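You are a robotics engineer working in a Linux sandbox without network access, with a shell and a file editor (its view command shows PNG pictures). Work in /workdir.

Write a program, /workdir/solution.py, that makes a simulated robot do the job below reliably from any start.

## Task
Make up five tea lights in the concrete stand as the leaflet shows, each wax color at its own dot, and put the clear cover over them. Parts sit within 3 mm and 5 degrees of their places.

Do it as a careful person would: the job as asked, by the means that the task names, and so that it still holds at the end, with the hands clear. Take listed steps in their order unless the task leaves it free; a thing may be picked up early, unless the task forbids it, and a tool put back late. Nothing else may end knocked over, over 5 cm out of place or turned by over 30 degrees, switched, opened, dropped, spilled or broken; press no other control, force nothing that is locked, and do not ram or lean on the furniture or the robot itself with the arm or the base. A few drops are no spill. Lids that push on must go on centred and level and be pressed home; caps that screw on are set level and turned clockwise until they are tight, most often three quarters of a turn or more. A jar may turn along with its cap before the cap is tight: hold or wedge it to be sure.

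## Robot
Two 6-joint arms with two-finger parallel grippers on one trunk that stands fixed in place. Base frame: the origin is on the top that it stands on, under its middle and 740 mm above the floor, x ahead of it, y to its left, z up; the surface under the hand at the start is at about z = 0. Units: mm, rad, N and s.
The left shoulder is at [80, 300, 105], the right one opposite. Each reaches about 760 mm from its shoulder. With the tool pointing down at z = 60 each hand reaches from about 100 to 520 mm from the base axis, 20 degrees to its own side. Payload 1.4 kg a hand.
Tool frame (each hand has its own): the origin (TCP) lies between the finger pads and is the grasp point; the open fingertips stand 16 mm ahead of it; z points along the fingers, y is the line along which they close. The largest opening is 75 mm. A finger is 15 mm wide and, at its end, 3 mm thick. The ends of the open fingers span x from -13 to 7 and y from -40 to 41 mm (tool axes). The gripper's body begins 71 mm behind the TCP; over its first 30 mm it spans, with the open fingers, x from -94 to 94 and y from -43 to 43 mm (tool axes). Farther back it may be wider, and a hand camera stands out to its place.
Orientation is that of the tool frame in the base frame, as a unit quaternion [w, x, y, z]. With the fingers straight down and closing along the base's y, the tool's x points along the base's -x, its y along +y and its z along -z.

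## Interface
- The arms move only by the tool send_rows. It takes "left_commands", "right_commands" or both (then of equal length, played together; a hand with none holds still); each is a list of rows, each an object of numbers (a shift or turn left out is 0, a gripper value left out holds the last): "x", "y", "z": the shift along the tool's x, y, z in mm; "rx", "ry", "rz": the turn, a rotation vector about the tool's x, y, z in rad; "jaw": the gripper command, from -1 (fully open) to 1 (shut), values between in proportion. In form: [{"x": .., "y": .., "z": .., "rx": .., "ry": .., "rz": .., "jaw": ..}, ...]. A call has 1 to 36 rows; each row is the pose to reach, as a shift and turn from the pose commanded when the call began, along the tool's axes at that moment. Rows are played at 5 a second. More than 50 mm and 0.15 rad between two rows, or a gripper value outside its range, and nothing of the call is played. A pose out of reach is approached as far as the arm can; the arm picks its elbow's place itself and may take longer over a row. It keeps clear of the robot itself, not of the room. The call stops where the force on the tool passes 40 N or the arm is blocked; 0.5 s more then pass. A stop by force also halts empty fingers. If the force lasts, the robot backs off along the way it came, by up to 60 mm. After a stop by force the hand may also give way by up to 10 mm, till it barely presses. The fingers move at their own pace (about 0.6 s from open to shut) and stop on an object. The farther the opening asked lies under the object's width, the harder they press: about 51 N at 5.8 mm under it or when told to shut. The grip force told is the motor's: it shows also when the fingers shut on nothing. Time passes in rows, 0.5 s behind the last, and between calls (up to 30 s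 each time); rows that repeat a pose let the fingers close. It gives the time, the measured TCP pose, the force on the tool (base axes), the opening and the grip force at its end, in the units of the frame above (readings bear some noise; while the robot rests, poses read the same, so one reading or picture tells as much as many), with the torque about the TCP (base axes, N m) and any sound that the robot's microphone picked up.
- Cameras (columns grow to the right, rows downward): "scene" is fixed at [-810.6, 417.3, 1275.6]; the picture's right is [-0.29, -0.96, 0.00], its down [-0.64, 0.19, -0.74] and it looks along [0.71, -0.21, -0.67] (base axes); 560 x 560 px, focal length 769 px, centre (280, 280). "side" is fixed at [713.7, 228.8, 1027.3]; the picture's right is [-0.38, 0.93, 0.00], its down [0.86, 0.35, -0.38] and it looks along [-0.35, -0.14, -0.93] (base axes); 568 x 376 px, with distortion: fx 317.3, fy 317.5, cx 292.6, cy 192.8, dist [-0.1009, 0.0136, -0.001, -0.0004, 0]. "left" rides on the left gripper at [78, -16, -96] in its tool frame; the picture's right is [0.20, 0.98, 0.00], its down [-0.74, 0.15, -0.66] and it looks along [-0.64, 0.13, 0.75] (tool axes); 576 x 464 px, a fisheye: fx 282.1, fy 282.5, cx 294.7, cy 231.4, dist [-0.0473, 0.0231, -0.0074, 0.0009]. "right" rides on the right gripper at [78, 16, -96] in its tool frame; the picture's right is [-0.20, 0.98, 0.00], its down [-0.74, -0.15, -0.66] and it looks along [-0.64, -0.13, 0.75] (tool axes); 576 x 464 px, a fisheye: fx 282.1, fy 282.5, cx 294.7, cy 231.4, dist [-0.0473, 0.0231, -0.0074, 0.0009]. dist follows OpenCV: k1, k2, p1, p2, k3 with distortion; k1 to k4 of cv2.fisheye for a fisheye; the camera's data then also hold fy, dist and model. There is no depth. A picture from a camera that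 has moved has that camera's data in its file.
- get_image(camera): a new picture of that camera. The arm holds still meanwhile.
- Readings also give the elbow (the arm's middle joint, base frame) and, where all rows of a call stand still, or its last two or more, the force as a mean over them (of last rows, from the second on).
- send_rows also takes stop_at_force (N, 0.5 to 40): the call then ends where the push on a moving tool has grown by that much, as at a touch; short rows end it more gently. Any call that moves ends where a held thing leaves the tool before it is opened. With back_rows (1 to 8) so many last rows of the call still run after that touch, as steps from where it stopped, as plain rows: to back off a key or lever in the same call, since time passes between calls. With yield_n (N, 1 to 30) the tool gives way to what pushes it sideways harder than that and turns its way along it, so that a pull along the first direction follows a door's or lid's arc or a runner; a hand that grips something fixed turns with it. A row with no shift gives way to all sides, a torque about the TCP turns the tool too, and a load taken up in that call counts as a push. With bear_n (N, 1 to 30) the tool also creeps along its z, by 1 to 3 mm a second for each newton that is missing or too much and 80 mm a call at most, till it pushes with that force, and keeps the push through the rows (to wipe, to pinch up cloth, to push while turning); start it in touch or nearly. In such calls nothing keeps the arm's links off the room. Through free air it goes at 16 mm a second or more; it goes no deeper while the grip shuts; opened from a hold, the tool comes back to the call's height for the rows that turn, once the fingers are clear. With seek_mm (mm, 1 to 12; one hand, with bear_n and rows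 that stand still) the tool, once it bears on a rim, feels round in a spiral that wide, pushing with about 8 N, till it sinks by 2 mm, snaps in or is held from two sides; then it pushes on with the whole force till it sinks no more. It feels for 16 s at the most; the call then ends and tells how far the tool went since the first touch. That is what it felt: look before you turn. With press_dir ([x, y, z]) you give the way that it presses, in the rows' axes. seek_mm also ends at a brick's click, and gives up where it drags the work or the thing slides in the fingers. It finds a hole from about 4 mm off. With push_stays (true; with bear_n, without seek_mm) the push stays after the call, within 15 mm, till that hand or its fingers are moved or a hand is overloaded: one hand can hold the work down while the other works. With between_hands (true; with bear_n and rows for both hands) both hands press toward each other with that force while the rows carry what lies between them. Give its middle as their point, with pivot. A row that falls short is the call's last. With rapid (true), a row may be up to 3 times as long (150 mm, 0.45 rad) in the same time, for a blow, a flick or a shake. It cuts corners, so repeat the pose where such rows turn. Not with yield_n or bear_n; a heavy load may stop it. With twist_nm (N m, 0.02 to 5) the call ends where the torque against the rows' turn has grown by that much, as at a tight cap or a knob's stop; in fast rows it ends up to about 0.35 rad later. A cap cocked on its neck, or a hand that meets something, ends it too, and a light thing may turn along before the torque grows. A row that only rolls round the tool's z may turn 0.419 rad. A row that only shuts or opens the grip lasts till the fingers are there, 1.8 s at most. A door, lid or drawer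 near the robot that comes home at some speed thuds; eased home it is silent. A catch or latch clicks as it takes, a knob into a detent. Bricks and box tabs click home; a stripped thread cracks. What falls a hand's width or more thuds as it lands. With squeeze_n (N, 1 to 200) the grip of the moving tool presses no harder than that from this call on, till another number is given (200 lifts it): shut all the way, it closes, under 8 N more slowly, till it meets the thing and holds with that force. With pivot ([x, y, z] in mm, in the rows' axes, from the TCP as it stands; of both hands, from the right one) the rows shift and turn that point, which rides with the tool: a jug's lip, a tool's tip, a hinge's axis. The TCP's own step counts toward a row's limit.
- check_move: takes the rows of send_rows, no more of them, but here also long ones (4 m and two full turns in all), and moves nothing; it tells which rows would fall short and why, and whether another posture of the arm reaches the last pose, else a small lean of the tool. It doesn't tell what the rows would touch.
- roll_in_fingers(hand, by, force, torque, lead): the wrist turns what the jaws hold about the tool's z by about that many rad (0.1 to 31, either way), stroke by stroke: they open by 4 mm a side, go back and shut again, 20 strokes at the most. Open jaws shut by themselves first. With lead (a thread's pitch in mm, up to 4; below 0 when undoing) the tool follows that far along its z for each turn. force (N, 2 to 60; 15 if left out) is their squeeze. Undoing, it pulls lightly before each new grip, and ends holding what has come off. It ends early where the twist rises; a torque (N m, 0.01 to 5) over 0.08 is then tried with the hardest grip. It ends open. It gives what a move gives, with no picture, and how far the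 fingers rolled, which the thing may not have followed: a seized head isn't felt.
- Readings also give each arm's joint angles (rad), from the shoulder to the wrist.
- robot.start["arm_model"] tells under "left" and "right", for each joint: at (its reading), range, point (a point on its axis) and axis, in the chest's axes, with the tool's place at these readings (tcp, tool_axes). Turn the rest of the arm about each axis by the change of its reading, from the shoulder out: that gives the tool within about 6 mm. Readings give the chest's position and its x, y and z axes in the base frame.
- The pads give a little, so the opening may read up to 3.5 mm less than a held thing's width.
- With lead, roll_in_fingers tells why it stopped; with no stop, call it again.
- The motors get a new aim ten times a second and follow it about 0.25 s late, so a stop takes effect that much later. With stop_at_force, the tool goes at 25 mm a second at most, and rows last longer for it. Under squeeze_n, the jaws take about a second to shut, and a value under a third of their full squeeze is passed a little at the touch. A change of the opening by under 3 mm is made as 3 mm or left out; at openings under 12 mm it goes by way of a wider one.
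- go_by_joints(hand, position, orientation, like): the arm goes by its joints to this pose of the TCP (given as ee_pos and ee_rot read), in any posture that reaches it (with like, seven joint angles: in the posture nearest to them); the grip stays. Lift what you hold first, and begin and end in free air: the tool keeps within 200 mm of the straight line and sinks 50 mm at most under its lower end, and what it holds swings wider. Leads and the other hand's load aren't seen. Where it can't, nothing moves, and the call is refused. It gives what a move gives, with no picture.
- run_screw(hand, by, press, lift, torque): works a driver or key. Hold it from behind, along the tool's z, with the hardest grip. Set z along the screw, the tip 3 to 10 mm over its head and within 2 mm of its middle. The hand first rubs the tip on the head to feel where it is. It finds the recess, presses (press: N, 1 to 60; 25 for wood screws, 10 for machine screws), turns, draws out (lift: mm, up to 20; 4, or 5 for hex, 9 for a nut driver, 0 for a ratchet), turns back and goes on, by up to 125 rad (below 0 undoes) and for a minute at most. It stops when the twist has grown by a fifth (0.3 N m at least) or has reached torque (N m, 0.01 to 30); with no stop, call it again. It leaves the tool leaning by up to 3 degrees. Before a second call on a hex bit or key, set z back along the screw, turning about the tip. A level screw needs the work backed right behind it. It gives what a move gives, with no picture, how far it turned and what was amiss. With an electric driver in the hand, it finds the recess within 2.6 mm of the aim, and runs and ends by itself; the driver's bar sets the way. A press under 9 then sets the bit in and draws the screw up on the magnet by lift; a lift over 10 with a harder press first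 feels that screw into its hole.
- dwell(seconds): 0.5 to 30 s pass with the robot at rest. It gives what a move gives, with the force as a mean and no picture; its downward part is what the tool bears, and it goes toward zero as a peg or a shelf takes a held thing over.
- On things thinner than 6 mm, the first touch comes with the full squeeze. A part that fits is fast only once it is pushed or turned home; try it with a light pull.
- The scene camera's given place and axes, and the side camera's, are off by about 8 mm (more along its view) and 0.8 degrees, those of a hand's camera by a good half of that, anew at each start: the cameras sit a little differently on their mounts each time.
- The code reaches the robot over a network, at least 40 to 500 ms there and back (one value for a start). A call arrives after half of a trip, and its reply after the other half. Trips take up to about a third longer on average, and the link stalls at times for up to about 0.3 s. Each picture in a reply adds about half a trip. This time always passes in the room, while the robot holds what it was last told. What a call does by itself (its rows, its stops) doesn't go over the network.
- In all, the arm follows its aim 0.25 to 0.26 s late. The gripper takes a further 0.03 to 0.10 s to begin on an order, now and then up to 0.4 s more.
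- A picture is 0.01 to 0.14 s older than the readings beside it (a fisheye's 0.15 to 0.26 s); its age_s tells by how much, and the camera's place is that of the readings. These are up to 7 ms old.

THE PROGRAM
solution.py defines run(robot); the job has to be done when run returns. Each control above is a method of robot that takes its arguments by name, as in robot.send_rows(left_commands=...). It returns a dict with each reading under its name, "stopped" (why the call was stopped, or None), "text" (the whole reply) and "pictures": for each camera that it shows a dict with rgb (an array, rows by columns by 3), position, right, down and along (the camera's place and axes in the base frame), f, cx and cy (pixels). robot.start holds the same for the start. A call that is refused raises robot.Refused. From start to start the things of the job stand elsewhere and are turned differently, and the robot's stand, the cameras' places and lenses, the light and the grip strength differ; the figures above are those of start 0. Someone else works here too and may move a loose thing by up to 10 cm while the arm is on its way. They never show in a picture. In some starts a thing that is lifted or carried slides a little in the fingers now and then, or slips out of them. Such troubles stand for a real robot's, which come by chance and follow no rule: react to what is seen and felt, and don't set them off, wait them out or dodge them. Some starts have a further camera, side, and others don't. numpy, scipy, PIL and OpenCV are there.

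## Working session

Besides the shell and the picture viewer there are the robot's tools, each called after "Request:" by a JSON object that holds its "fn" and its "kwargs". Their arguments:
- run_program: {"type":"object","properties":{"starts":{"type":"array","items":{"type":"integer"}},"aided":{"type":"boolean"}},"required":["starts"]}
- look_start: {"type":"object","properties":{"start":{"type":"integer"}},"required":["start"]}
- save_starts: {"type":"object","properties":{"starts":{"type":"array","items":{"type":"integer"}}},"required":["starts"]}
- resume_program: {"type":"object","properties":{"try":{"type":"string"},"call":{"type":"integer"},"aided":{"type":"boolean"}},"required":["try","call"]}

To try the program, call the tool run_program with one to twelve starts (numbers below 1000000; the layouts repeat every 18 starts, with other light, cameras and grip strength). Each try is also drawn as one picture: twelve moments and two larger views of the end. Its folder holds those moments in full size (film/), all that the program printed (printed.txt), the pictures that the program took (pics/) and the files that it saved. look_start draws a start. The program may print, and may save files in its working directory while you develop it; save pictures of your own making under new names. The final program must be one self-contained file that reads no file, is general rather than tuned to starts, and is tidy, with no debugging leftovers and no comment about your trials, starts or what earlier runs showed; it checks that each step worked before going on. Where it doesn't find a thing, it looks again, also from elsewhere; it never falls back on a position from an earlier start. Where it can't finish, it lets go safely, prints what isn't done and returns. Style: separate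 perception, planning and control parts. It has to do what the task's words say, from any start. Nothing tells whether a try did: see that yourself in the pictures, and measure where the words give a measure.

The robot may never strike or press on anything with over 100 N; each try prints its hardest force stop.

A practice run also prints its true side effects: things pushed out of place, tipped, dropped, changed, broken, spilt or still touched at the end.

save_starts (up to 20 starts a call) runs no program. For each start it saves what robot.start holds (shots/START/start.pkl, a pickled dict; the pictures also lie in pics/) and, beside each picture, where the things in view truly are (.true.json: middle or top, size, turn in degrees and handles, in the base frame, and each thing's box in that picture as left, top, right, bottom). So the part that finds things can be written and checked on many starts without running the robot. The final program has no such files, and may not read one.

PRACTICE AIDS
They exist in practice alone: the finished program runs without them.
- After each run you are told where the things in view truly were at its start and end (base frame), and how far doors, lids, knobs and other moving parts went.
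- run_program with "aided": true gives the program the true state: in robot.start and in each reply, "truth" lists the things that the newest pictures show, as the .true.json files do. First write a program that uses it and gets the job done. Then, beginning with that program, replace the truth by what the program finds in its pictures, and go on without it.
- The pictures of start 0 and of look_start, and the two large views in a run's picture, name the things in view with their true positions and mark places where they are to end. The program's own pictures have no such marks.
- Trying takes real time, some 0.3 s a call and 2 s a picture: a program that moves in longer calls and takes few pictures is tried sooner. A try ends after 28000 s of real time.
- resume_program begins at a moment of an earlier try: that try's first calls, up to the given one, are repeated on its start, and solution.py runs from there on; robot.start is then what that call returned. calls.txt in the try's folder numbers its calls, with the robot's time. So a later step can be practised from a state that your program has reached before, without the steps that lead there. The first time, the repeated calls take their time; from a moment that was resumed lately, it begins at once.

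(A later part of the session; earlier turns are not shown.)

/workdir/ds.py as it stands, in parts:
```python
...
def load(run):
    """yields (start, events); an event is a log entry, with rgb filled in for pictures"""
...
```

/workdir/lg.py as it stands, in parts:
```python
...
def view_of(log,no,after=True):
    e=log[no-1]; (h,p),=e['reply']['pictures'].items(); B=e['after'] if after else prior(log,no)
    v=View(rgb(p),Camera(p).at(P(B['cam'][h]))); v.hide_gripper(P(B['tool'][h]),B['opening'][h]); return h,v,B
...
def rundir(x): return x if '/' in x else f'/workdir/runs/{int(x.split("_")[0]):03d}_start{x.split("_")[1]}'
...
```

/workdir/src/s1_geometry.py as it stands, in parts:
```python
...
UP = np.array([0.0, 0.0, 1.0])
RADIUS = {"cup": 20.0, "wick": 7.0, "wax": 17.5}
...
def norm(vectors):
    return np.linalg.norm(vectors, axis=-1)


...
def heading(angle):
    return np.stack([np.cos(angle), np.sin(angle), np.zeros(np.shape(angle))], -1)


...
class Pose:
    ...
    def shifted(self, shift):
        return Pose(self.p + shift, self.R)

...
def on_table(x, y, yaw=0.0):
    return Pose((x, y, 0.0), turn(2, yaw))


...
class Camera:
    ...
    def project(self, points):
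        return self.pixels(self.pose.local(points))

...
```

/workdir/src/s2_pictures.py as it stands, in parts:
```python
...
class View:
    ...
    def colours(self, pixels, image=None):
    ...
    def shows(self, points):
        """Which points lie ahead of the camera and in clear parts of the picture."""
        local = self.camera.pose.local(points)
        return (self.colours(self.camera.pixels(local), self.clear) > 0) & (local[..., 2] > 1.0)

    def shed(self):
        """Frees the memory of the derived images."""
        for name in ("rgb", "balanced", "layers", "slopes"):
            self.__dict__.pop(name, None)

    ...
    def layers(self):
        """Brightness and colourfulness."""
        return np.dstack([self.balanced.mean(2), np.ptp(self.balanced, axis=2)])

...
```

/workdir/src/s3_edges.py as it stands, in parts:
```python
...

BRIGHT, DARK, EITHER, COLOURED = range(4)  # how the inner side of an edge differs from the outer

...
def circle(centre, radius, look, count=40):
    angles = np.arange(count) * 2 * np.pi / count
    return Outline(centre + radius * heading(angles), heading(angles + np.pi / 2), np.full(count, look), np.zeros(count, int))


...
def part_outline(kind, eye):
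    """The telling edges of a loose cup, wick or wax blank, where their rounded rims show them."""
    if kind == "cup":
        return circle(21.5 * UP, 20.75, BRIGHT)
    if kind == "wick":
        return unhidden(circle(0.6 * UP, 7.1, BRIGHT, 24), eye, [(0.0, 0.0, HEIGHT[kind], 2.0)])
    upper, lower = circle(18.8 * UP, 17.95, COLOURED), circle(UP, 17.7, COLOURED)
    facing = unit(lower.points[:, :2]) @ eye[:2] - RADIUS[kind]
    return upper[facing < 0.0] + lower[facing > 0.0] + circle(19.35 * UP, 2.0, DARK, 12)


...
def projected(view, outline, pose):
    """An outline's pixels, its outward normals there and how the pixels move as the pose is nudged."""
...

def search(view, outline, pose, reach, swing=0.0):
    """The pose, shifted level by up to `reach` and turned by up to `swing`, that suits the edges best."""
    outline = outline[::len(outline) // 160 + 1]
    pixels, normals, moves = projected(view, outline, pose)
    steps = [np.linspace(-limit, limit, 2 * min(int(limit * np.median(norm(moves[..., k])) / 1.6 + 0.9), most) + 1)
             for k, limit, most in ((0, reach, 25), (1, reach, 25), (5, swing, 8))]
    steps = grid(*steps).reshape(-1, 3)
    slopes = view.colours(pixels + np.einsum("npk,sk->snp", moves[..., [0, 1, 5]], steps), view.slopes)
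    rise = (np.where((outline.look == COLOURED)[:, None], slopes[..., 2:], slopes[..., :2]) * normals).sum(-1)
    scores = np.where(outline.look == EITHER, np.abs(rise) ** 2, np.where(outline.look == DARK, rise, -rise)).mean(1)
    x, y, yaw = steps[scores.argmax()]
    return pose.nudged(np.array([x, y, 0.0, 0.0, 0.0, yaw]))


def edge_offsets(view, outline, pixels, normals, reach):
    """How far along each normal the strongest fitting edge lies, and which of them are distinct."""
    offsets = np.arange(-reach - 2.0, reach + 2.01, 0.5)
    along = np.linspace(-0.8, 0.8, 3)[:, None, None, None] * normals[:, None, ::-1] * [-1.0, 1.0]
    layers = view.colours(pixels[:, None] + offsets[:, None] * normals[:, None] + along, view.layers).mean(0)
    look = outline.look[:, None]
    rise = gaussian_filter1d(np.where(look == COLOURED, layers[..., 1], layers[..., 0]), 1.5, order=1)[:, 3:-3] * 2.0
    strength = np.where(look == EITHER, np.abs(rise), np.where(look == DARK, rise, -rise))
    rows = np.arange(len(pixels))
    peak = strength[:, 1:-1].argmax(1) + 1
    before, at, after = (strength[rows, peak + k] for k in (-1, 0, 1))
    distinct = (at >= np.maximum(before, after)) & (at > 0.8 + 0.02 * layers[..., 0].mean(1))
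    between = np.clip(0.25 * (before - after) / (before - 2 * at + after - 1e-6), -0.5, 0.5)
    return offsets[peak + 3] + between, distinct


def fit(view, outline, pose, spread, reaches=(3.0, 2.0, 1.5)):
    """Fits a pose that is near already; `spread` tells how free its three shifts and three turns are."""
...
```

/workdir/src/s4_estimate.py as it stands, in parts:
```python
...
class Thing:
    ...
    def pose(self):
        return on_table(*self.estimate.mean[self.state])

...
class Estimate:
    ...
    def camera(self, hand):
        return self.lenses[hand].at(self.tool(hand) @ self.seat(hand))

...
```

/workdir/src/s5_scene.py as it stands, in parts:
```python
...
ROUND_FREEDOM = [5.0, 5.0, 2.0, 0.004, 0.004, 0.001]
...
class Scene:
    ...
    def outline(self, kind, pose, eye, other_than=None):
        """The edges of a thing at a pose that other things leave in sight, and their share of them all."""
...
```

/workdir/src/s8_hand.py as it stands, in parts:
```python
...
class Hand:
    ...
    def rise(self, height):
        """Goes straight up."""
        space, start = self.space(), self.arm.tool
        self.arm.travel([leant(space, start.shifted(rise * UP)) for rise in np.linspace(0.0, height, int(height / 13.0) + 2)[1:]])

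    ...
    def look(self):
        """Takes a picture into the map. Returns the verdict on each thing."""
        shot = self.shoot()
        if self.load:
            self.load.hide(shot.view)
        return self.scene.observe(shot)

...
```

View /workdir/tmp/m.png

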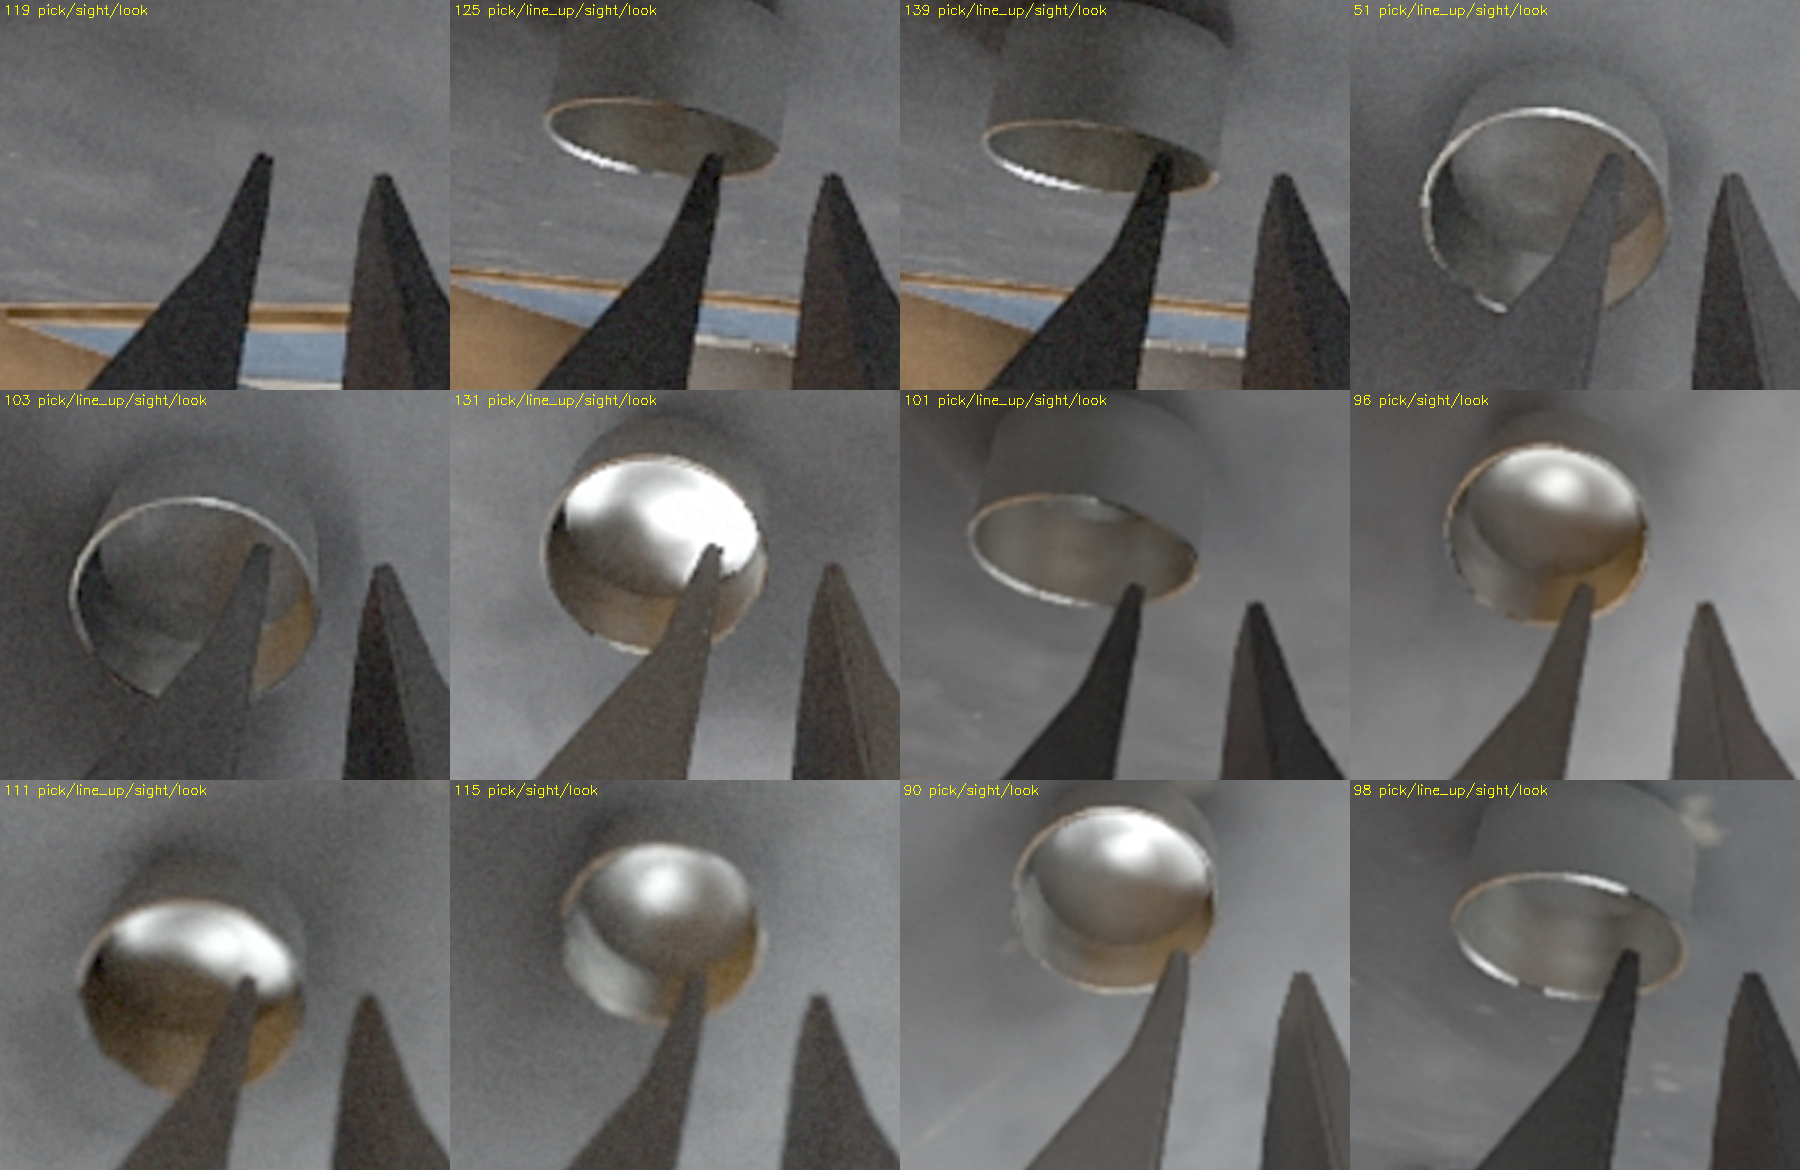

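```bash
cd /workdir && python3 - <<'E'
p='/workdir/src/s3_edges.py'; s=open(p).read()
s=s.replace("BRIGHT, DARK, EITHER, COLOURED = range(4)  # how the inner side of an edge differs from the outer","BRIGHT, DARK, COLOURED, SHINY = range(4)  # how the inner side of an edge differs from the outer; shiny: in any way")
s=s.replace("return circle(21.5 * UP, 20.75, BRIGHT)","return circle(21.5 * UP, 20.6, SHINY)")
old=s[s.index("    slopes = view.colours(pixels + np.einsum"):s.index("    x, y, yaw = steps[scores.argmax()]")]
new='''    shifted = pixels + np.einsum("npk,sk->snp", moves[..., [0, 1, 5]], steps)

    def strengths(outward):
        slopes = view.colours(shifted + outward * normals, view.slopes)
        return edge_strength(outline.look, (slopes[..., :2] * normals).sum(-1), (slopes[..., 2:] * normals).sum(-1))

    scores = strengths(0.0).mean(1)
    if (outline.look == SHINY).all():
        scores -= 0.7 * strengths(4.0).mean(1)
'''
s=s.replace(old,new)
s=s.replace('''def search(view''','''def edge_strength(look, brightening, colouring):
    """How well the rise of brightness and of colourfulness, outward across an edge, suits its look."""
    shiny = np.maximum(np.maximum(-brightening, 0.7 * brightening), -colouring)
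    return np.select([look == BRIGHT, look == DARK, look == COLOURED], [-brightening, brightening, -colouring], shiny)


def search(view''')
old=s[s.index("    look = outline.look[:, None]\n"):s.index("    between = np.clip(")]
new='''    rise = gaussian_filter1d(layers, 1.5, axis=1, order=1)[:, 3:-3] * 2.0
    strength = edge_strength(outline.look[:, None], rise[..., 0], rise[..., 1])
    least = 0.8 + 0.02 * layers[..., 0].mean(1)
    inner = strength[:, 1:-1]
    crests = (inner >= np.maximum(strength[:, :-2], strength[:, 2:])) & (inner > np.maximum(least, 0.3 * inner.max(1))[:, None])
    outermost = (crests * np.arange(inner.shape[1])).argmax(1)
    rows, peak = np.arange(len(pixels)), np.where(outline.look == SHINY, outermost, inner.argmax(1)) + 1
    before, at, after = (strength[rows, peak + k] for k in (-1, 0, 1))
    distinct = (at >= np.maximum(before, after)) & (at > least)
'''
s=s.replace(old,new)
s=s.replace('"""How far along each normal the strongest fitting edge lies, and which of them are distinct."""','"""How far along each normal the strongest fitting edge (of shiny things, the outermost) lies, and which are distinct."""')
open(p,'w').write(s)
E
cat > tmp/c1.py <<'E'
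import sys; sys.path.insert(0,'/workdir')
from lg import *
rng=np.random.default_rng(0); R=[]
def stats(v,T,reach,look):
    o=circle(21.5*UP,20.75 if look==BRIGHT else RAD,look)
    if v.shows(T(o.points)).mean()<.6: return None
    f=fit(v,o,search(v,o,T,reach),ROUND_FREEDOM)
    px,n,_=projected(v,f.outline,T) if len(f.outline) else (0,0,0)
    return f.support,norm(v.camera.project(f.pose([0,0,21.5]))-v.camera.project(T([0,0,21.5]))),np.mean(((f.pixels-px)*n).sum(1)) if len(f.outline) else 0
RAD=20.6
for r in ('13_2','13_3','13_5','13_9','13_13','13_16'):
    s,log=load(rundir(r))
    for e in log:
        if e['name']=='get_image' and 'pick' in e['tag'] and e['no']<150:
            h,v,B=view_of(log,e['no']); eye=v.camera.pose.p
            for k,c,x,hi,m in B['things']:
                T=on_table(*x)
                if k=='cup' and norm(eye-T.p)<230:
                    a=stats(v,T,6.,BRIGHT)
                    if a: R.append((1,*a,*stats(v,T,6.,SHINY),e['no'],int(r.split('_')[1])))
                    for j in range(3):
                        T2=T.shifted(70*heading(rng.uniform(0,7)))
                        if min(norm(T2.p[:2]-y[2][:2])-(45 if y[0] in RADIUS else 150) for y in B['things'])>0:
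                            a=stats(v,T2,8.,BRIGHT)
                            if a: R.append((0,*a,*stats(v,T2,8.,SHINY),e['no'],int(r.split('_')[1])))
            v.shed(); [p.pop('rgb',0) for p in e['reply']['pictures'].values()]
R=np.array(R)
for t in (1,0):
    d=R[R[:,0]==t]; print(t,len(d),np.percentile(d[:,1],[0,2,10,50,90,98,100]),np.percentile(d[:,4],[0,2,10,50,90,98,100]))
d=R[R[:,0]==1]; print(d[np.argsort(d[:,4])[:14]]); print(np.percentile(d[:,2:7],[10,50,90,98],axis=0))
d=R[R[:,0]==0]; print(d[np.argsort(-d[:,4])[:8]])
E
python3 tmp/c1.py
```

```text
1 165 [0.1  0.27 0.52 0.85 1.   1.   1.  ] [0.12 0.66 0.75 0.92 1.   1.   1.  ]
0 302 [0.   0.   0.   0.05 0.15 0.23 0.3 ] [0.   0.   0.   0.05 0.17 0.3  0.43]
[[  1.     0.1    6.78   4.92   0.12   6.87   5.53 119.     9.  ]
 [  1.     0.75   0.31  -1.8    0.53   2.22  -1.37  49.     2.  ]
 [  1.     0.58   3.14  -2.37   0.58   1.74  -0.65  53.     9.  ]
 [  1.     0.51   0.91  -0.03   0.65   1.06  -0.3  115.     3.  ]
 [  1.     0.71   0.36  -0.34   0.68   0.57  -0.17 104.     9.  ]
 [  1.     0.76   0.64  -2.2    0.68   1.4   -0.55  49.     9.  ]
 [  1.     0.43   1.44  -1.42   0.69   1.    -0.76 111.     3.  ]
 [  1.     0.61   2.04  -1.01   0.69   1.59  -0.5   92.     5.  ]
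 [  1.     0.56   1.35  -1.19   0.71   0.59  -1.42  95.     9.  ]
 [  1.     0.79   0.53  -1.67   0.71   2.06  -1.74  47.     9.  ]
 [  1.     0.68   1.5   -0.87   0.71   0.52  -1.42  94.     9.  ]
 [  1.     0.54   0.66   0.03   0.72   0.93  -0.08 116.     3.  ]
 [  1.     0.58   2.25  -1.07   0.72   1.58  -0.45  93.     5.  ]
 [  1.     0.65   0.57  -1.98   0.72   2.42  -1.56  47.     2.  ]]
[[ 0.17 -1.37  0.75  0.16 -0.76]
 [ 0.44 -0.39  0.92  0.47 -0.18]
 [ 2.03  0.28  1.    1.71  0.32]
 [ 9.02  0.57  1.    2.66  0.5 ]]
[[  0.     0.24   2.76  -2.36   0.43  10.69   3.42 138.     9.  ]
 [  0.     0.15  11.26  -3.32   0.35  19.62  -2.06 139.     9.  ]
 [  0.     0.12   9.88  -3.15   0.35  21.95   3.84 124.     9.  ]
 [  0.     0.27   9.52   1.38   0.33   8.86   1.    91.     2.  ]
 [  0.     0.23  14.7    4.17   0.33  13.36   1.92 125.     9.  ]
 [  0.     0.3    7.51   0.36   0.3    7.71   0.42 136.     9.  ]
 [  0.     0.16   9.94   2.28   0.3    9.99   0.73 122.     9.  ]
 [  0.     0.25   3.06   0.08   0.28   6.29   0.22 124.     9.  ]]
```

```bash
cd /workdir && cat > tmp/c3.py <<'E'
import sys; sys.path.insert(0,'/workdir')
from lg import *
R=[]; ims=[]
for r in ('13_2','13_3','13_5','13_9','13_13','13_16'):
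    s,log=load(rundir(r))
    for e in log:
        if e['name']=='get_image' and e['no']<150:
            h,v,B=view_of(log,e['no']); eye=v.camera.pose.p
            for k,c,x,hi,m in B['things']:
                T=on_table(*x)
                if k=='cup' and norm(eye-T.p)<400:
                    o=circle(21.5*UP,20.4,SHINY,60)
                    if v.shows(T(o.points)).mean()<.7: continue
                    f=fit(v,o,search(v,o,T,4.),[5,5,.01,1e-4,1e-4,1e-4])
                    if f.support<.6: continue
                    px,n,mv=projected(v,f.outline,f.pose); res=((f.pixels-px)*n).sum(1)
                    A=np.c_[np.einsum('np,npk->nk',n,mv[...,:2]),np.ones(len(res))]; c=np.linalg.lstsq(A,res,rcond=None)[0]
                    R.append((norm(eye-T.p-21*UP),(eye[2]-21)/norm(eye-T.p-21*UP),c[2]))
            v.shed(); [p.pop('rgb',0) for p in e['reply']['pictures'].values()]
R=np.array(R)
for a,b in ((90,125),(125,150),(150,200),(200,260),(260,330),(330,400)):
    for lo,hi in ((0,.6),(.6,1)):
        d=R[(R[:,0]>a)&(R[:,0]<b)&(R[:,1]>lo)&(R[:,1]<hi)]
        if len(d): print(a,b,lo,len(d),d[:,2].mean().round(2),d[:,2].std().round(2),'mm',(d[:,2]*d[:,0]/282).mean().round(2))
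E
python3 tmp/c3.py; python3 lg.py 13_2 -Z 47 49 51 53 57 61
```

```text
90 125 0.6 8 -0.01 0.14 mm -0.01
125 150 0 23 0.33 0.2 mm 0.17
125 150 0.6 42 0.15 0.14 mm 0.08
150 200 0 19 0.41 0.19 mm 0.25
150 200 0.6 51 0.0 0.17 mm 0.0
200 260 0 11 0.28 0.17 mm 0.23
200 260 0.6 16 0.1 0.16 mm 0.07
260 330 0 36 0.27 0.33 mm 0.28
260 330 0.6 5 0.19 0.16 mm 0.21
330 400 0 18 0.21 0.26 mm 0.27
```

View /workdir/tmp/m.png

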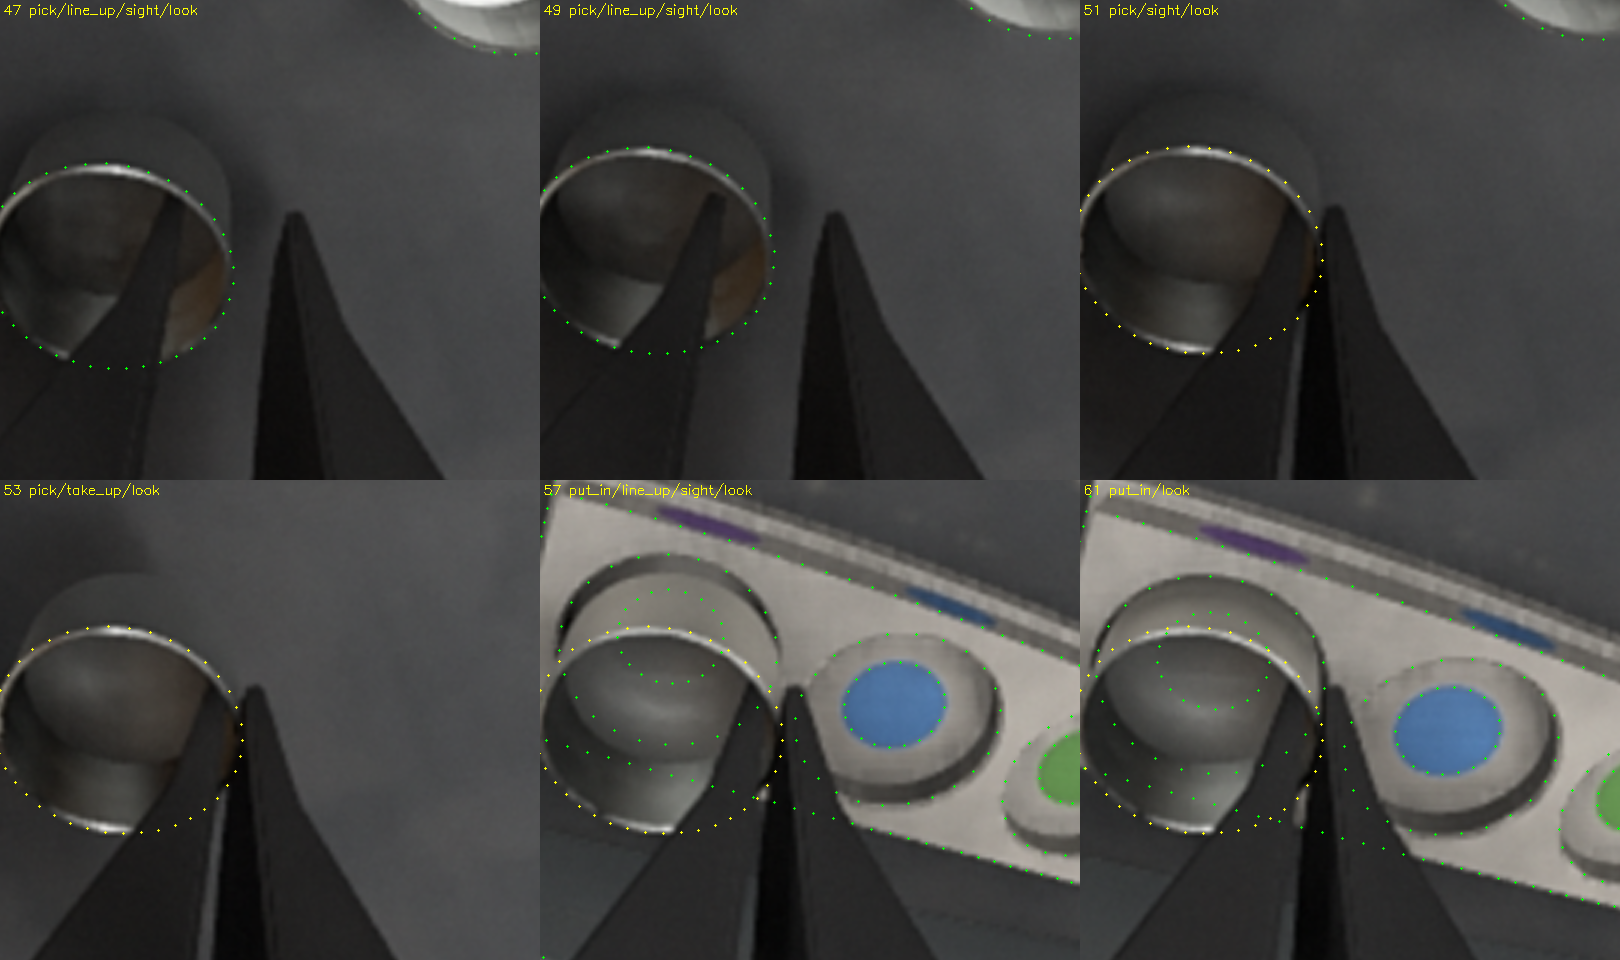

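```bash
cd /workdir && sed -i 's/circle(21.5 \* UP, 20.6, SHINY)/circle(21.5 * UP, 20.5, SHINY)/' src/s3_edges.py && python3 lg.py 13_16 396 420 | cut -c1-150;  python3 lg.py 13_16 -p 399 402 405 407 410 412 414 416 418
```

```text
396 r close/hand/park/go/travel/move 29 [-225.5 -468.1  -96.4] tcp [ 185.  -457.9  170.5] p7 op 42.5 g 0.1 F [0.9, -0.4, -0.5] 
397 l close/pick_cover/go/travel/move 19 [ 118.2 -349.7   57.7] tcp [390.  163.5  83.2] p3 op 74.7 g 0.0 F [-1.3, 1.1, -0.7] 
398 l close/pick_cover/glide/move 13 [ 2.8 -0.6 -0.8] tcp [389.8 163.5  84. ] p3 op 74.7 g 0.0 F [0.2, 0.9, 0.1] 
399    PIC close/pick_cover/look
400 l close/pick_cover/go/travel/move 5 [-5.1 89.7  2.7] tcp [479.1 173.7  83.4] p3 op 74.7 g 0.1 F [-4.4, 1.5, -1.3] 
401 l close/pick_cover/glide/move 13 [-1.3 -0.7 -1. ] tcp [479.  173.8  83.8] p3 op 74.7 g 0.1 F [-1.2, 0.4, -0.5] 
402    PIC close/pick_cover/look
403 l close/pick_cover/go/travel/move 5 [-83.6 -45.7  17. ] tcp [450.7  88.6  67.4] p3 op 74.7 g 0.1 F [-9.7, 6.8, -3.4] 
404 l close/pick_cover/glide/move 13 [ 0.3 -0.3  6. ] tcp [448.6  83.4  62.3] p3 op 74.7 g 0.1 F [-0.6, 0.1, 0.8] 
405    PIC close/pick_cover/look
406 l close/pick_cover/glide/move 13 [ 0.8 -0.5 24.5] tcp [449.2  83.8  36. ] p3 op 74.7 g 0.0 F [-1.8, 1.4, -1.1] 
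407    PIC close/pick_cover/look
408 l close/pick_cover/grasp/grip 6 [0. 0. 0.] tcp [448.7  84.1  36.3] p3 op 57.7 g 16.2 F [0.7, -0.7, 0.7] 
409 l close/pick_cover/take_up/rise/travel/move 5 [ -1.1   0.8 -49.9] tcp [448.6  83.7  83.4] p3 op 57.7 g 16.5 F [-2.2, 1.2, -2.3] 
410    PIC close/pick_cover/take_up/look
411 l close/put_cover/go/travel/move 8 [ -76.  -118.4   -3.4] tcp [343.7  -9.6  84.9] p3 op 57.7 g 16.2 F [1.4, -1.0, -0.5] 
412    PIC close/put_cover/sight/look
413 l close/put_cover/line_up/glide/move 13 [1.  0.6 3.9] tcp [343.7  -9.7  83.4] p3 op 57.7 g 16.6 F [-0.8, 1.0, -0.5] 
414    PIC close/put_cover/line_up/sight/look
415 l close/put_cover/line_up/glide/move 13 [-1.9  4.3 21.6] tcp [350.5 -13.1  61.8] p5 op 57.7 g 15.9 F [-1.1, 1.3, -0.9] 
416    PIC close/put_cover/line_up/sight/look
417 l close/put_cover/line_up/glide/move 13 [ 0.5 -1.1  0.2] tcp [349.  -11.7  59.7] p5 op 57.7 g 15.9 F [0.6, -0.5, 0.2] 
418    PIC close/put_cover/line_up/sight/look
419    PIC close/put_cover/line_up/sight/look
```

View /workdir/tmp/m.png

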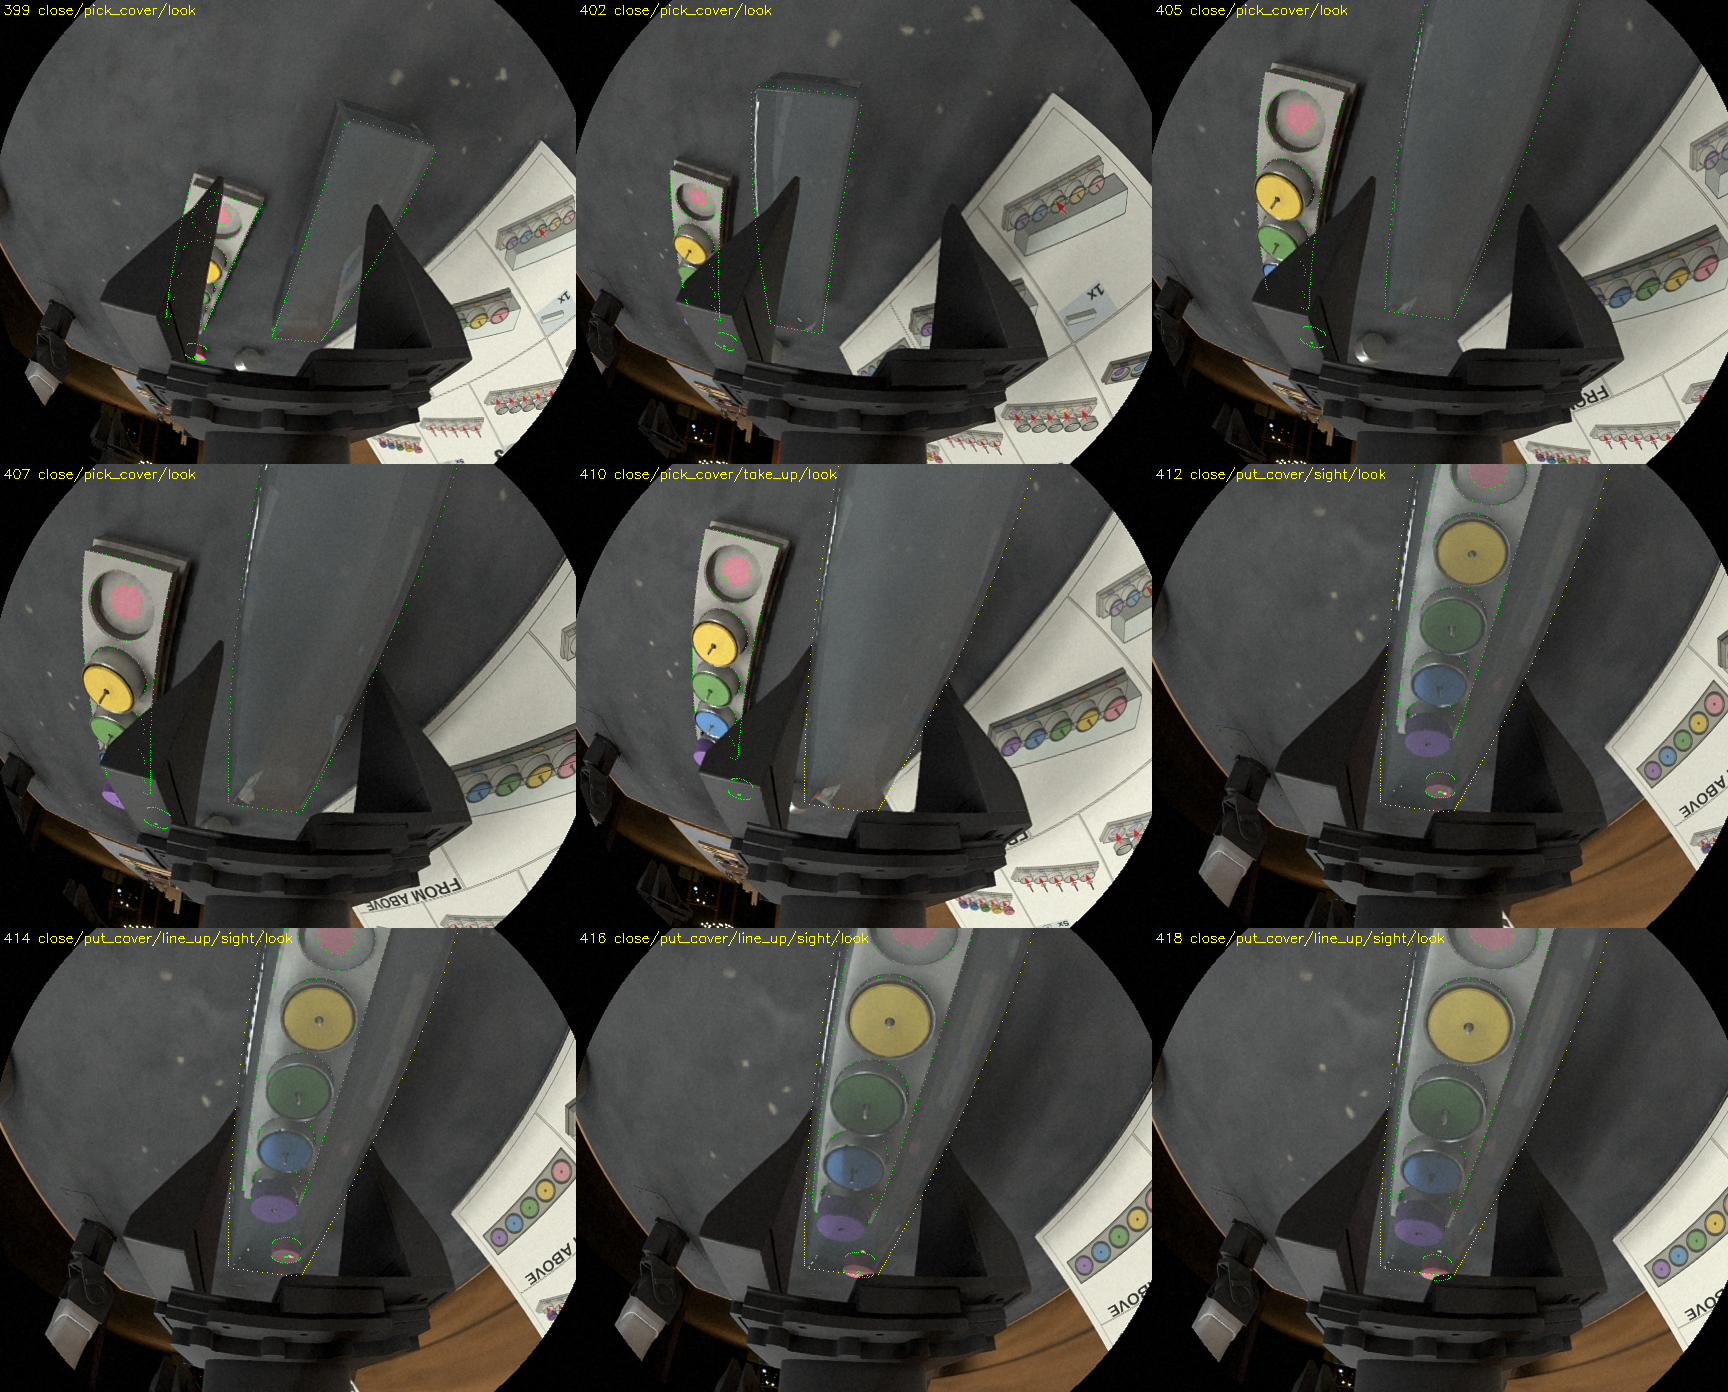

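```bash
cd /workdir && python3 lg.py 13_16 44 72 | cut -c1-150 | grep -v PIC; echo; python3 lg.py 13_16 100 150 | cut -c1-170| grep -v PIC
```

```text
45 r survey/go/travel/move 7 [-0.   0.  -0.1] tcp [ 143.3 -153.8  109.7] p15 op 75.1 g 0.1 F [2.0, 2.9, 1.2] 
47 r survey/hand/park/go/travel/move 20 [311.4 -37.9  -0.2] tcp [ 186.4 -455.1  168.3] p7 op 75.1 g 0.1 F [-1.3, 2.1, -3.3] 
48 l survey/go/travel/move 30 [349.1 -97.3  13.5] tcp [ 42.2 130.5 110.9] p14 op 75.1 g 0.0 F [0.3, -0.1, 0.5] 
50 l survey/go/travel/move 27 [-242.   309.4   45.8] tcp [398.5 299.7 125.8] p6 op 75.1 g 0.2 F [1.3, -1.7, 1.2] 
52 l survey/go/travel/move 8 [-162.    83.2    2.7] tcp [579.1 296.5 140.8] p29 op 75.1 g 0.0 F [11.3, -1.0, 5.2] 
54 l survey/go/travel/move 15 [194.6 300.   -0.1] tcp [544.6 651.6 131.8] p41 op 75.1 g 0.1 F [-2.9, -2.1, -0.8] 
56 l survey/go/travel/move 18 [ 263.4  243.3 -283.9] tcp [147.  447.2 109.1] p14 op 75.1 g 0.0 F [1.2, 1.1, 1.4] 
58 l survey/go/travel/move 8 [-170.6  -14.3  -53.7] tcp [164.6 621.2 125.9] p6 op 75.1 g 0.3 F [-0.4, -2.7, -0.7] 
60 l survey/hand/park/go/travel/move 8 [160.9  12.9 -63.6] tcp [186.4 459.1 169.7] p7 op 75.1 g 0.1 F [-0.1, 1.6, 1.4] 
61 r survey/go/travel/move 18 [  96.8 -173.8   57.2] tcp [ -11.8 -518.7  116.5] p7 op 75.1 g 0.1 F [-1.3, -0.6, 0.2] 
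63 r survey/go/travel/move 8 [ 54.8 -40.6   9.3] tcp [  39.8 -470.1  109.6] p14 op 75.1 g 0.1 F [-0.1, -4.9, 1.5] 
65 r survey/go/travel/move 31 [237.1 526.2 -64.6] tcp [ 607.  -545.8  131.3] p41 op 75.1 g 0.1 F [-12.3, 6.5, -4.3] 
67 r survey/go/travel/move 10 [ 16.5 -50.3 -62.5] tcp [ 536.5 -513.8  135. ] p28 op 75.1 g 0.2 F [-1.6, 0.5, -1.2] 
69 r survey/go/travel/move 16 [ 186.   322.2 -127.1] tcp [ 456.  -126.2  137. ] p15 op 75.1 g 0.1 F [3.9, 1.0, 0.4] 
71 r survey/go/travel/move 14 [296.8 -39.8 -53.9] tcp [ 146.7 -151.4  108.6] p14 op 75.1 g 0.0 F [0.4, 1.7, 0.3] 

100 l pick/go/travel/move 14 [ 161.  -263.1   74.4] tcp [296.6 184.5  66.3] p3 op 16.6 g 0.0 F [-2.9, 1.4, -1.3] 
102 l pick/line_up/glide/move 13 [ 0.2 -0.8 23.2] tcp [295.6 182.5  42.7] p3 op 16.6 g 0.1 F [-0.8, 1.2, -0.4] 
104 l pick/line_up/glide/move 13 [-1.4 -0.8 13.8] tcp [296.4 182.2  28.5] p3 op 16.6 g 0.1 F [0.2, -1.6, 0.0] 
106 l pick/grasp/grip 6 [0. 0. 0.] tcp [296.6 182.3  28.3] p3 op 3.3 g 8.4 F [0.6, 0.8, -0.8] 
108 l pick/take_up/rise/travel/move 5 [  2.    1.9 -49.7] tcp [295.1 182.8  75.5] p3 op 3.3 g 8.1 F [-0.7, 0.4, -0.8] 
110 l put_in/go/travel/move 19 [-134.9 -250.    -7.8] tcp [323.  -96.1  71.8] p3 op 3.3 g 8.1 F [-2.2, 3.6, -2.0] 
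113 l release/grip 2 [0. 0. 0.] tcp [321.8 -96.1  68.6] p3 op 17.4 g 0.0 F [-0.8, 1.7, -0.7] 
114 l withdraw/travel/move 4 [-2.9  1.4 -8.4] tcp [321.3 -95.6  76.8] p3 op 17.4 g 0.1 F [-1.3, 1.1, -0.6] 
115 l hand/park/go/travel/move 33 [-323.1  470.9 -106. ] tcp [186.  459.6 171.2] p7 op 17.4 g 0.0 F [1.3, 0.2, 0.4] 
116 r pick/go/travel/move 28 [381.  327.3  34.1] tcp [167.   37.3  67.8] p3 op 17.4 g 0.0 F [-0.2, -1.3, -0.9] 
118 r pick/line_up/glide/move 13 [-1.5  1.2 22.6] tcp [167.2  36.9  42.6] p3 op 17.4 g 0.0 F [-0.7, -2.7, -0.2] 
120 r pick/line_up/glide/move 13 [-0.8  1.8 13.6] tcp [167.5  35.9  28.5] p3 op 17.4 g 0.0 F [0.7, 1.4, 0.3] 
122 r pick/grasp/grip 6 [0. 0. 0.] tcp [166.9  36.   28.1] p3 op 3.7 g 8.7 F [-0.2, -1.1, -0.7] 
124 r pick/take_up/rise/travel/move 5 [  4.3  -3.7 -49.3] tcp [166.5  35.4  73.7] p4 op 3.7 g 8.0 F [0.3, -0.6, -1.2] 
126 r put_in/go/travel/move 10 [ 115.  -206.5   28.1] tcp [ 340.4 -127.2   67.7] p3 op 3.7 g 8.8 F [1.1, 1.1, -0.4] 
128 r put_in/line_up/glide/move 13 [-1.1  0.4 19.1] tcp [ 342.7 -126.2   57.3] p3 op 3.7 g 8.3 F [0.5, 1.3, 3.8] 
130 r put_in/line_up/glide/move 13 [-0.1  0.2  5.6] tcp [ 342.6 -126.9   56.8] p3 op 3.7 g 8.8 F [0.2, -0.8, 5.7] 
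132 r put_in/line_up/glide/move 13 [-0.1  0.7  5. ] tcp [ 342.9 -126.8   56.2] p3 op 3.7 g 8.7 F [1.7, -0.3, 7.7] 
134 r put_in/line_up/glide/move 13 [0.3 1.  4.5] tcp [ 343.8 -127.2   55. ] p2 op 4.1 g 9.6 F [-0.7, -0.9, 9.4] 
136 r put_in/glide/move 13 [ 0.2  2.  14. ] tcp [ 344.5 -126.8   47.4] p2 op 5.9 g 7.1 F [0.7, -1.0, 12.0] 
138 r put_in/release/grip 2 [0. 0. 0.] tcp [ 342.9 -127.7   44.4] p4 op 12.9 g 0.1 F [1.7, 0.2, 9.0] 
139 r put_in/withdraw/travel/move 4 [  1.6  -2.1 -25.3] tcp [ 342.2 -127.2   52.3] p5 op 12.9 g 0.1 F [2.0, 0.3, 0.7] 
140 r release/grip 2 [0. 0. 0.] tcp [ 341.5 -127.3   49.1] p5 op 17.0 g 0.0 F [-1.3, -1.7, 0.0] 
141 r withdraw/travel/move 4 [  1.5  -0.9 -16.7] tcp [ 340.6 -127.3   62.3] p7 op 17.0 g 0.1 F [-0.3, -0.7, -0.6] 
142 r pick/go/travel/move 14 [115.  311.2  -4.2] tcp [94.4 93.7 63.3] p4 op 17.0 g 0.1 F [1.0, -2.9, -1.3] 
144 r pick/line_up/glide/move 13 [-1.2  0.2 22.7] tcp [92.2 93.3 39.1] p4 op 17.0 g 0.1 F [0.8, 0.3, -0.4] 
146 r pick/line_up/glide/move 13 [-2.  -0.4 -3.5] tcp [93.1 94.6 42.3] p3 op 17.0 g 0.0 F [-0.7, -1.9, -1.1] 
148 r pick/line_up/glide/move 13 [-0.   1.1 13.9] tcp [93.6 95.4 29.5] p3 op 17.0 g 0.0 F [0.8, 1.4, -0.2] 
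150 r pick/grasp/grip 6 [0. 0. 0.] tcp [93.  94.2 28.9] p3 op 3.3 g 8.3 F [-0.1, -0.8, 0.8] 
```

```bash
cd /workdir && python3 lg.py 13_16 -p 111 127 129; cp tmp/m.png tmp/m1.png;  python3 lg.py 13_9 225 290 | cut -c1-170| grep -v PIC; python3 lg.py 13_13 -p 223 312 319 322 324 321 2>&1 | tail -1; python3 lg.py 13_13 314 325 | cut -c1-170
```

```text
225 l put_in/go/travel/move 7 [ -37.8 -126.4   -4.8] tcp [338.3 121.5  84.6] p3 op 35.4 g 7.5 F [-1.6, 1.1, -1.3] 
227 l put_in/line_up/glide/move 13 [-0.2  0.4  7.1] tcp [336.7 120.5  75.4] p3 op 35.0 g 7.2 F [-1.7, 1.5, 0.1] 
229 l put_in/glide/move 13 [-1.8  0.2 24.1] tcp [337.2 119.9  51.5] p3 op 35.0 g 7.4 F [1.2, 0.4, 0.5] 
231 l put_in/release/grip 2 [0. 0. 0.] tcp [337.3 119.7  51.3] p3 op 43.2 g 0.1 F [-0.4, 0.2, 0.0] 
232 l put_in/withdraw/travel/move 4 [  0.4  -0.5 -17.8] tcp [337.  119.7  65.6] p4 op 43.2 g 0.1 F [2.5, -1.8, -0.4] 
234 l hand/park/go/travel/move 19 [235.2 290.8 -98. ] tcp [186.3 454.7 171.9] p7 op 43.2 g 0.0 F [-1.7, -1.6, -2.5] 
235 r pick/go/travel/move 7 [-12.1 104.  102.8] tcp [ 297.9 -227.2   65.1] p26 op 50.0 g 0.1 F [0.8, 0.1, 0.9] 
237 r pick/line_up/glide/move 13 [ 7.4  0.7 23.1] tcp [ 303.1 -224.6   39.2] p27 op 50.0 g 0.1 F [-0.5, 0.9, -0.1] 
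239 r pick/line_up/glide/move 13 [ 3.3 -0.2 10.9] tcp [ 306.1 -224.3   27.8] p27 op 50.0 g 0.0 F [1.0, 0.3, -0.1] 
241 r pick/grasp/grip 6 [0. 0. 0.] tcp [ 306.1 -224.7   27.7] p27 op 35.0 g 5.9 F [-0.5, 0.3, 1.0] 
243 r pick/take_up/rise/travel/move 5 [-25.5  -1.5 -43.2] tcp [ 304.4 -224.5   75.1] p27 op 35.0 g 5.7 F [-0.1, 0.5, -1.5] 
245 r put_in/go/travel/move 19 [-175.7  331.3   91.7] tcp [372.8 144.8  78.1] p26 op 35.0 g 5.5 F [-1.3, -2.0, -0.6] 
248 r put_in/line_up/glide/move 13 [-7.6 -2.9 10.3] tcp [378.1 156.3  76.2] p27 op 35.0 g 5.4 F [0.1, 0.0, 0.2] 
250 r put_in/line_up/glide/move 13 [1.  1.6 0.6] tcp [377.8 156.1  73.8] p27 op 35.0 g 5.2 F [1.0, 0.8, 0.1] 
252 r put_in/line_up/glide/move 13 [-3.9 -1.4  2.3] tcp [381.3 159.9  74.5] p27 op 34.7 g 5.4 F [1.9, 1.0, -0.1] 
254 r put_in/line_up/glide/move 13 [-6.5 -0.9  2.8] tcp [384.6 165.2  69. ] p28 op 34.7 g 5.4 F [2.4, 3.0, -0.2] 
256 r put_in/glide/move 13 [11.7  0.1 16.6] tcp [386.1 167.1  63.2] p28 op 34.7 g 5.0 F [3.5, 4.6, 2.5] 
257 r release/grip 2 [0. 0. 0.] tcp [385.  165.2  53.6] p27 op 49.6 g 0.2 F [0.4, 0.5, -0.1] 
258 r withdraw/travel/move 4 [ 2.8 -0.7 -5.6] tcp [382.2 161.2  56. ] p26 op 49.6 g 0.0 F [-4.2, -6.6, -1.6] 
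259 r hand/park/go/travel/move 29 [ 371.9 -157.9 -325.2] tcp [ 261.6 -318.9  170.2] p7 op 49.6 g 0.1 F [1.1, 0.7, 1.5] 
260 l pick/go/travel/move 32 [ 387.4 -417.9   45.4] tcp [262.6 -94.9  68. ] p3 op 50.0 g 0.0 F [-3.2, 5.6, -1.3] 
262 l pick/line_up/glide/move 13 [-2.8  0.9 24.9] tcp [260.  -96.   40.1] p3 op 50.0 g 0.0 F [-1.1, 0.8, -1.0] 
264 l pick/line_up/glide/move 13 [-0.2 -0.6 11.5] tcp [260.8 -97.5  29.2] p3 op 50.0 g 0.1 F [0.5, 0.1, -0.6] 
266 l pick/grasp/grip 6 [0. 0. 0.] tcp [260.8 -97.5  28.8] p3 op 34.3 g 11.5 F [0.2, -0.5, -0.5] 
268 l pick/take_up/rise/travel/move 5 [  2.6  -0.6 -50. ] tcp [260.9 -97.9  80.6] p3 op 34.3 g 11.9 F [-7.1, 9.7, -4.6] 
270 l put_in/go/travel/move 27 [-263.9  216.6  -24.1] tcp [421.1 203.6  85.1] p3 op 34.3 g 12.5 F [-4.7, 2.0, -1.2] 
273 l release/grip 2 [0. 0. 0.] tcp [421.8 203.4  84.6] p3 op 50.3 g 0.1 F [1.0, 0.4, 1.4] 
274 l withdraw/travel/move 4 [ -0.1   0.2 -11.8] tcp [422.7 203.1  96.7] p3 op 50.3 g 0.1 F [-3.0, 0.7, -1.2] 
275 l close/pick_cover/go/travel/move 10 [  -8.9 -159.1   13.5] tcp [460.7  49.5  84.9] p10 op 75.1 g 0.0 F [-5.1, 3.3, -1.8] 
276 l close/pick_cover/glide/move 13 [-1.3 -0.4 -2.4] tcp [460.2  49.2  82.4] p10 op 75.1 g 0.1 F [2.6, -2.1, 1.4] 
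278 l close/pick_cover/go/travel/move 5 [ 5.8 88.5 -6.1] tcp [401.6 113.6  83.7] p9 op 75.1 g 0.1 F [-2.2, -0.3, -0.8] 
279 l close/pick_cover/glide/move 13 [ 1.  -2.4 -1.5] tcp [401.4 114.1  86.6] p9 op 75.1 g 0.1 F [-0.1, 0.1, 1.1] 
281 l close/pick_cover/go/travel/move 5 [-83.1 -38.7  32. ] tcp [494.3 131.1  70.5] p9 op 75.1 g 0.0 F [-13.8, 6.5, -4.2] 
282 l close/pick_cover/glide/move 13 [ 0.9 -0.   5.9] tcp [495.1 133.9  59.3] p9 op 75.1 g 0.1 F [2.2, -1.2, 0.6] 
284 l close/pick_cover/glide/move 13 [ 3.2  0.6 22. ] tcp [495.1 134.8  39.9] p9 op 75.1 g 0.0 F [-3.0, 0.8, -0.7] 
286 l close/pick_cover/grasp/grip 6 [0. 0. 0.] tcp [494.8 135.1  39.4] p9 op 57.8 g 17.4 F [-3.7, 1.5, 0.9] 
287 l close/pick_cover/take_up/rise/travel/move 5 [ -7.4  -0.1 -49.3] tcp [493.8 135.   83.7] p10 op 57.8 g 17.8 F [8.8, -3.5, 2.5] 
ValueError: not enough values to unpack (expected 1, got 0)
314 l release/grip 2 [0. 0. 0.] tcp [ 322.2 -122.6   41.2] p3 op 49.8 g 0.1 F [-0.8, 1.3, -0.7] 
315 l withdraw/travel/move 4 [ -0.5   0.4 -27.8] tcp [ 321.9 -123.2   73.2] p3 op 49.8 g 0.1 F [-0.8, 3.5, -0.7] 
316 l close/pick_cover/go/travel/move 14 [ 106.  -238.2  -18.9] tcp [408.2 128.5  81.1] p6 op 74.7 g 0.1 F [5.3, -3.1, 2.4] 
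317 l close/pick_cover/glide/move 13 [-0.7  0.   1.5] tcp [408.5 128.7  81.9] p6 op 74.7 g 0.1 F [-1.3, 0.8, -0.1] 
318    PIC close/pick_cover/look
319 l close/pick_cover/go/travel/move 5 [-6.9 89.8 -2.8] tcp [497.7 132.9  84.4] p7 op 74.7 g 0.1 F [-4.7, 1.1, -2.3] 
320 l close/pick_cover/glide/move 13 [-2.3 -0.4 -1.7] tcp [498.1 133.2  85.2] p7 op 74.7 g 0.0 F [-0.1, 0.2, 0.7] 
321    PIC close/pick_cover/look
322 l close/pick_cover/go/travel/move 5 [-75.  -53.6  28.6] tcp [457.4  45.2  68. ] p7 op 74.7 g 0.1 F [-8.8, 5.4, -2.5] 
323 l close/pick_cover/glide/move 13 [1.5 0.6 5.8] tcp [458.5  46.8  62.4] p6 op 74.7 g 0.2 F [-3.6, 1.2, -1.2] 
324    PIC close/pick_cover/look
325 l close/pick_cover/glide/move 13 [ 4.2  1.7 24.2] tcp [457.9  47.   58. ] p7 op 74.7 g 0.1 F [-2.0, 1.5, 7.4] 
```

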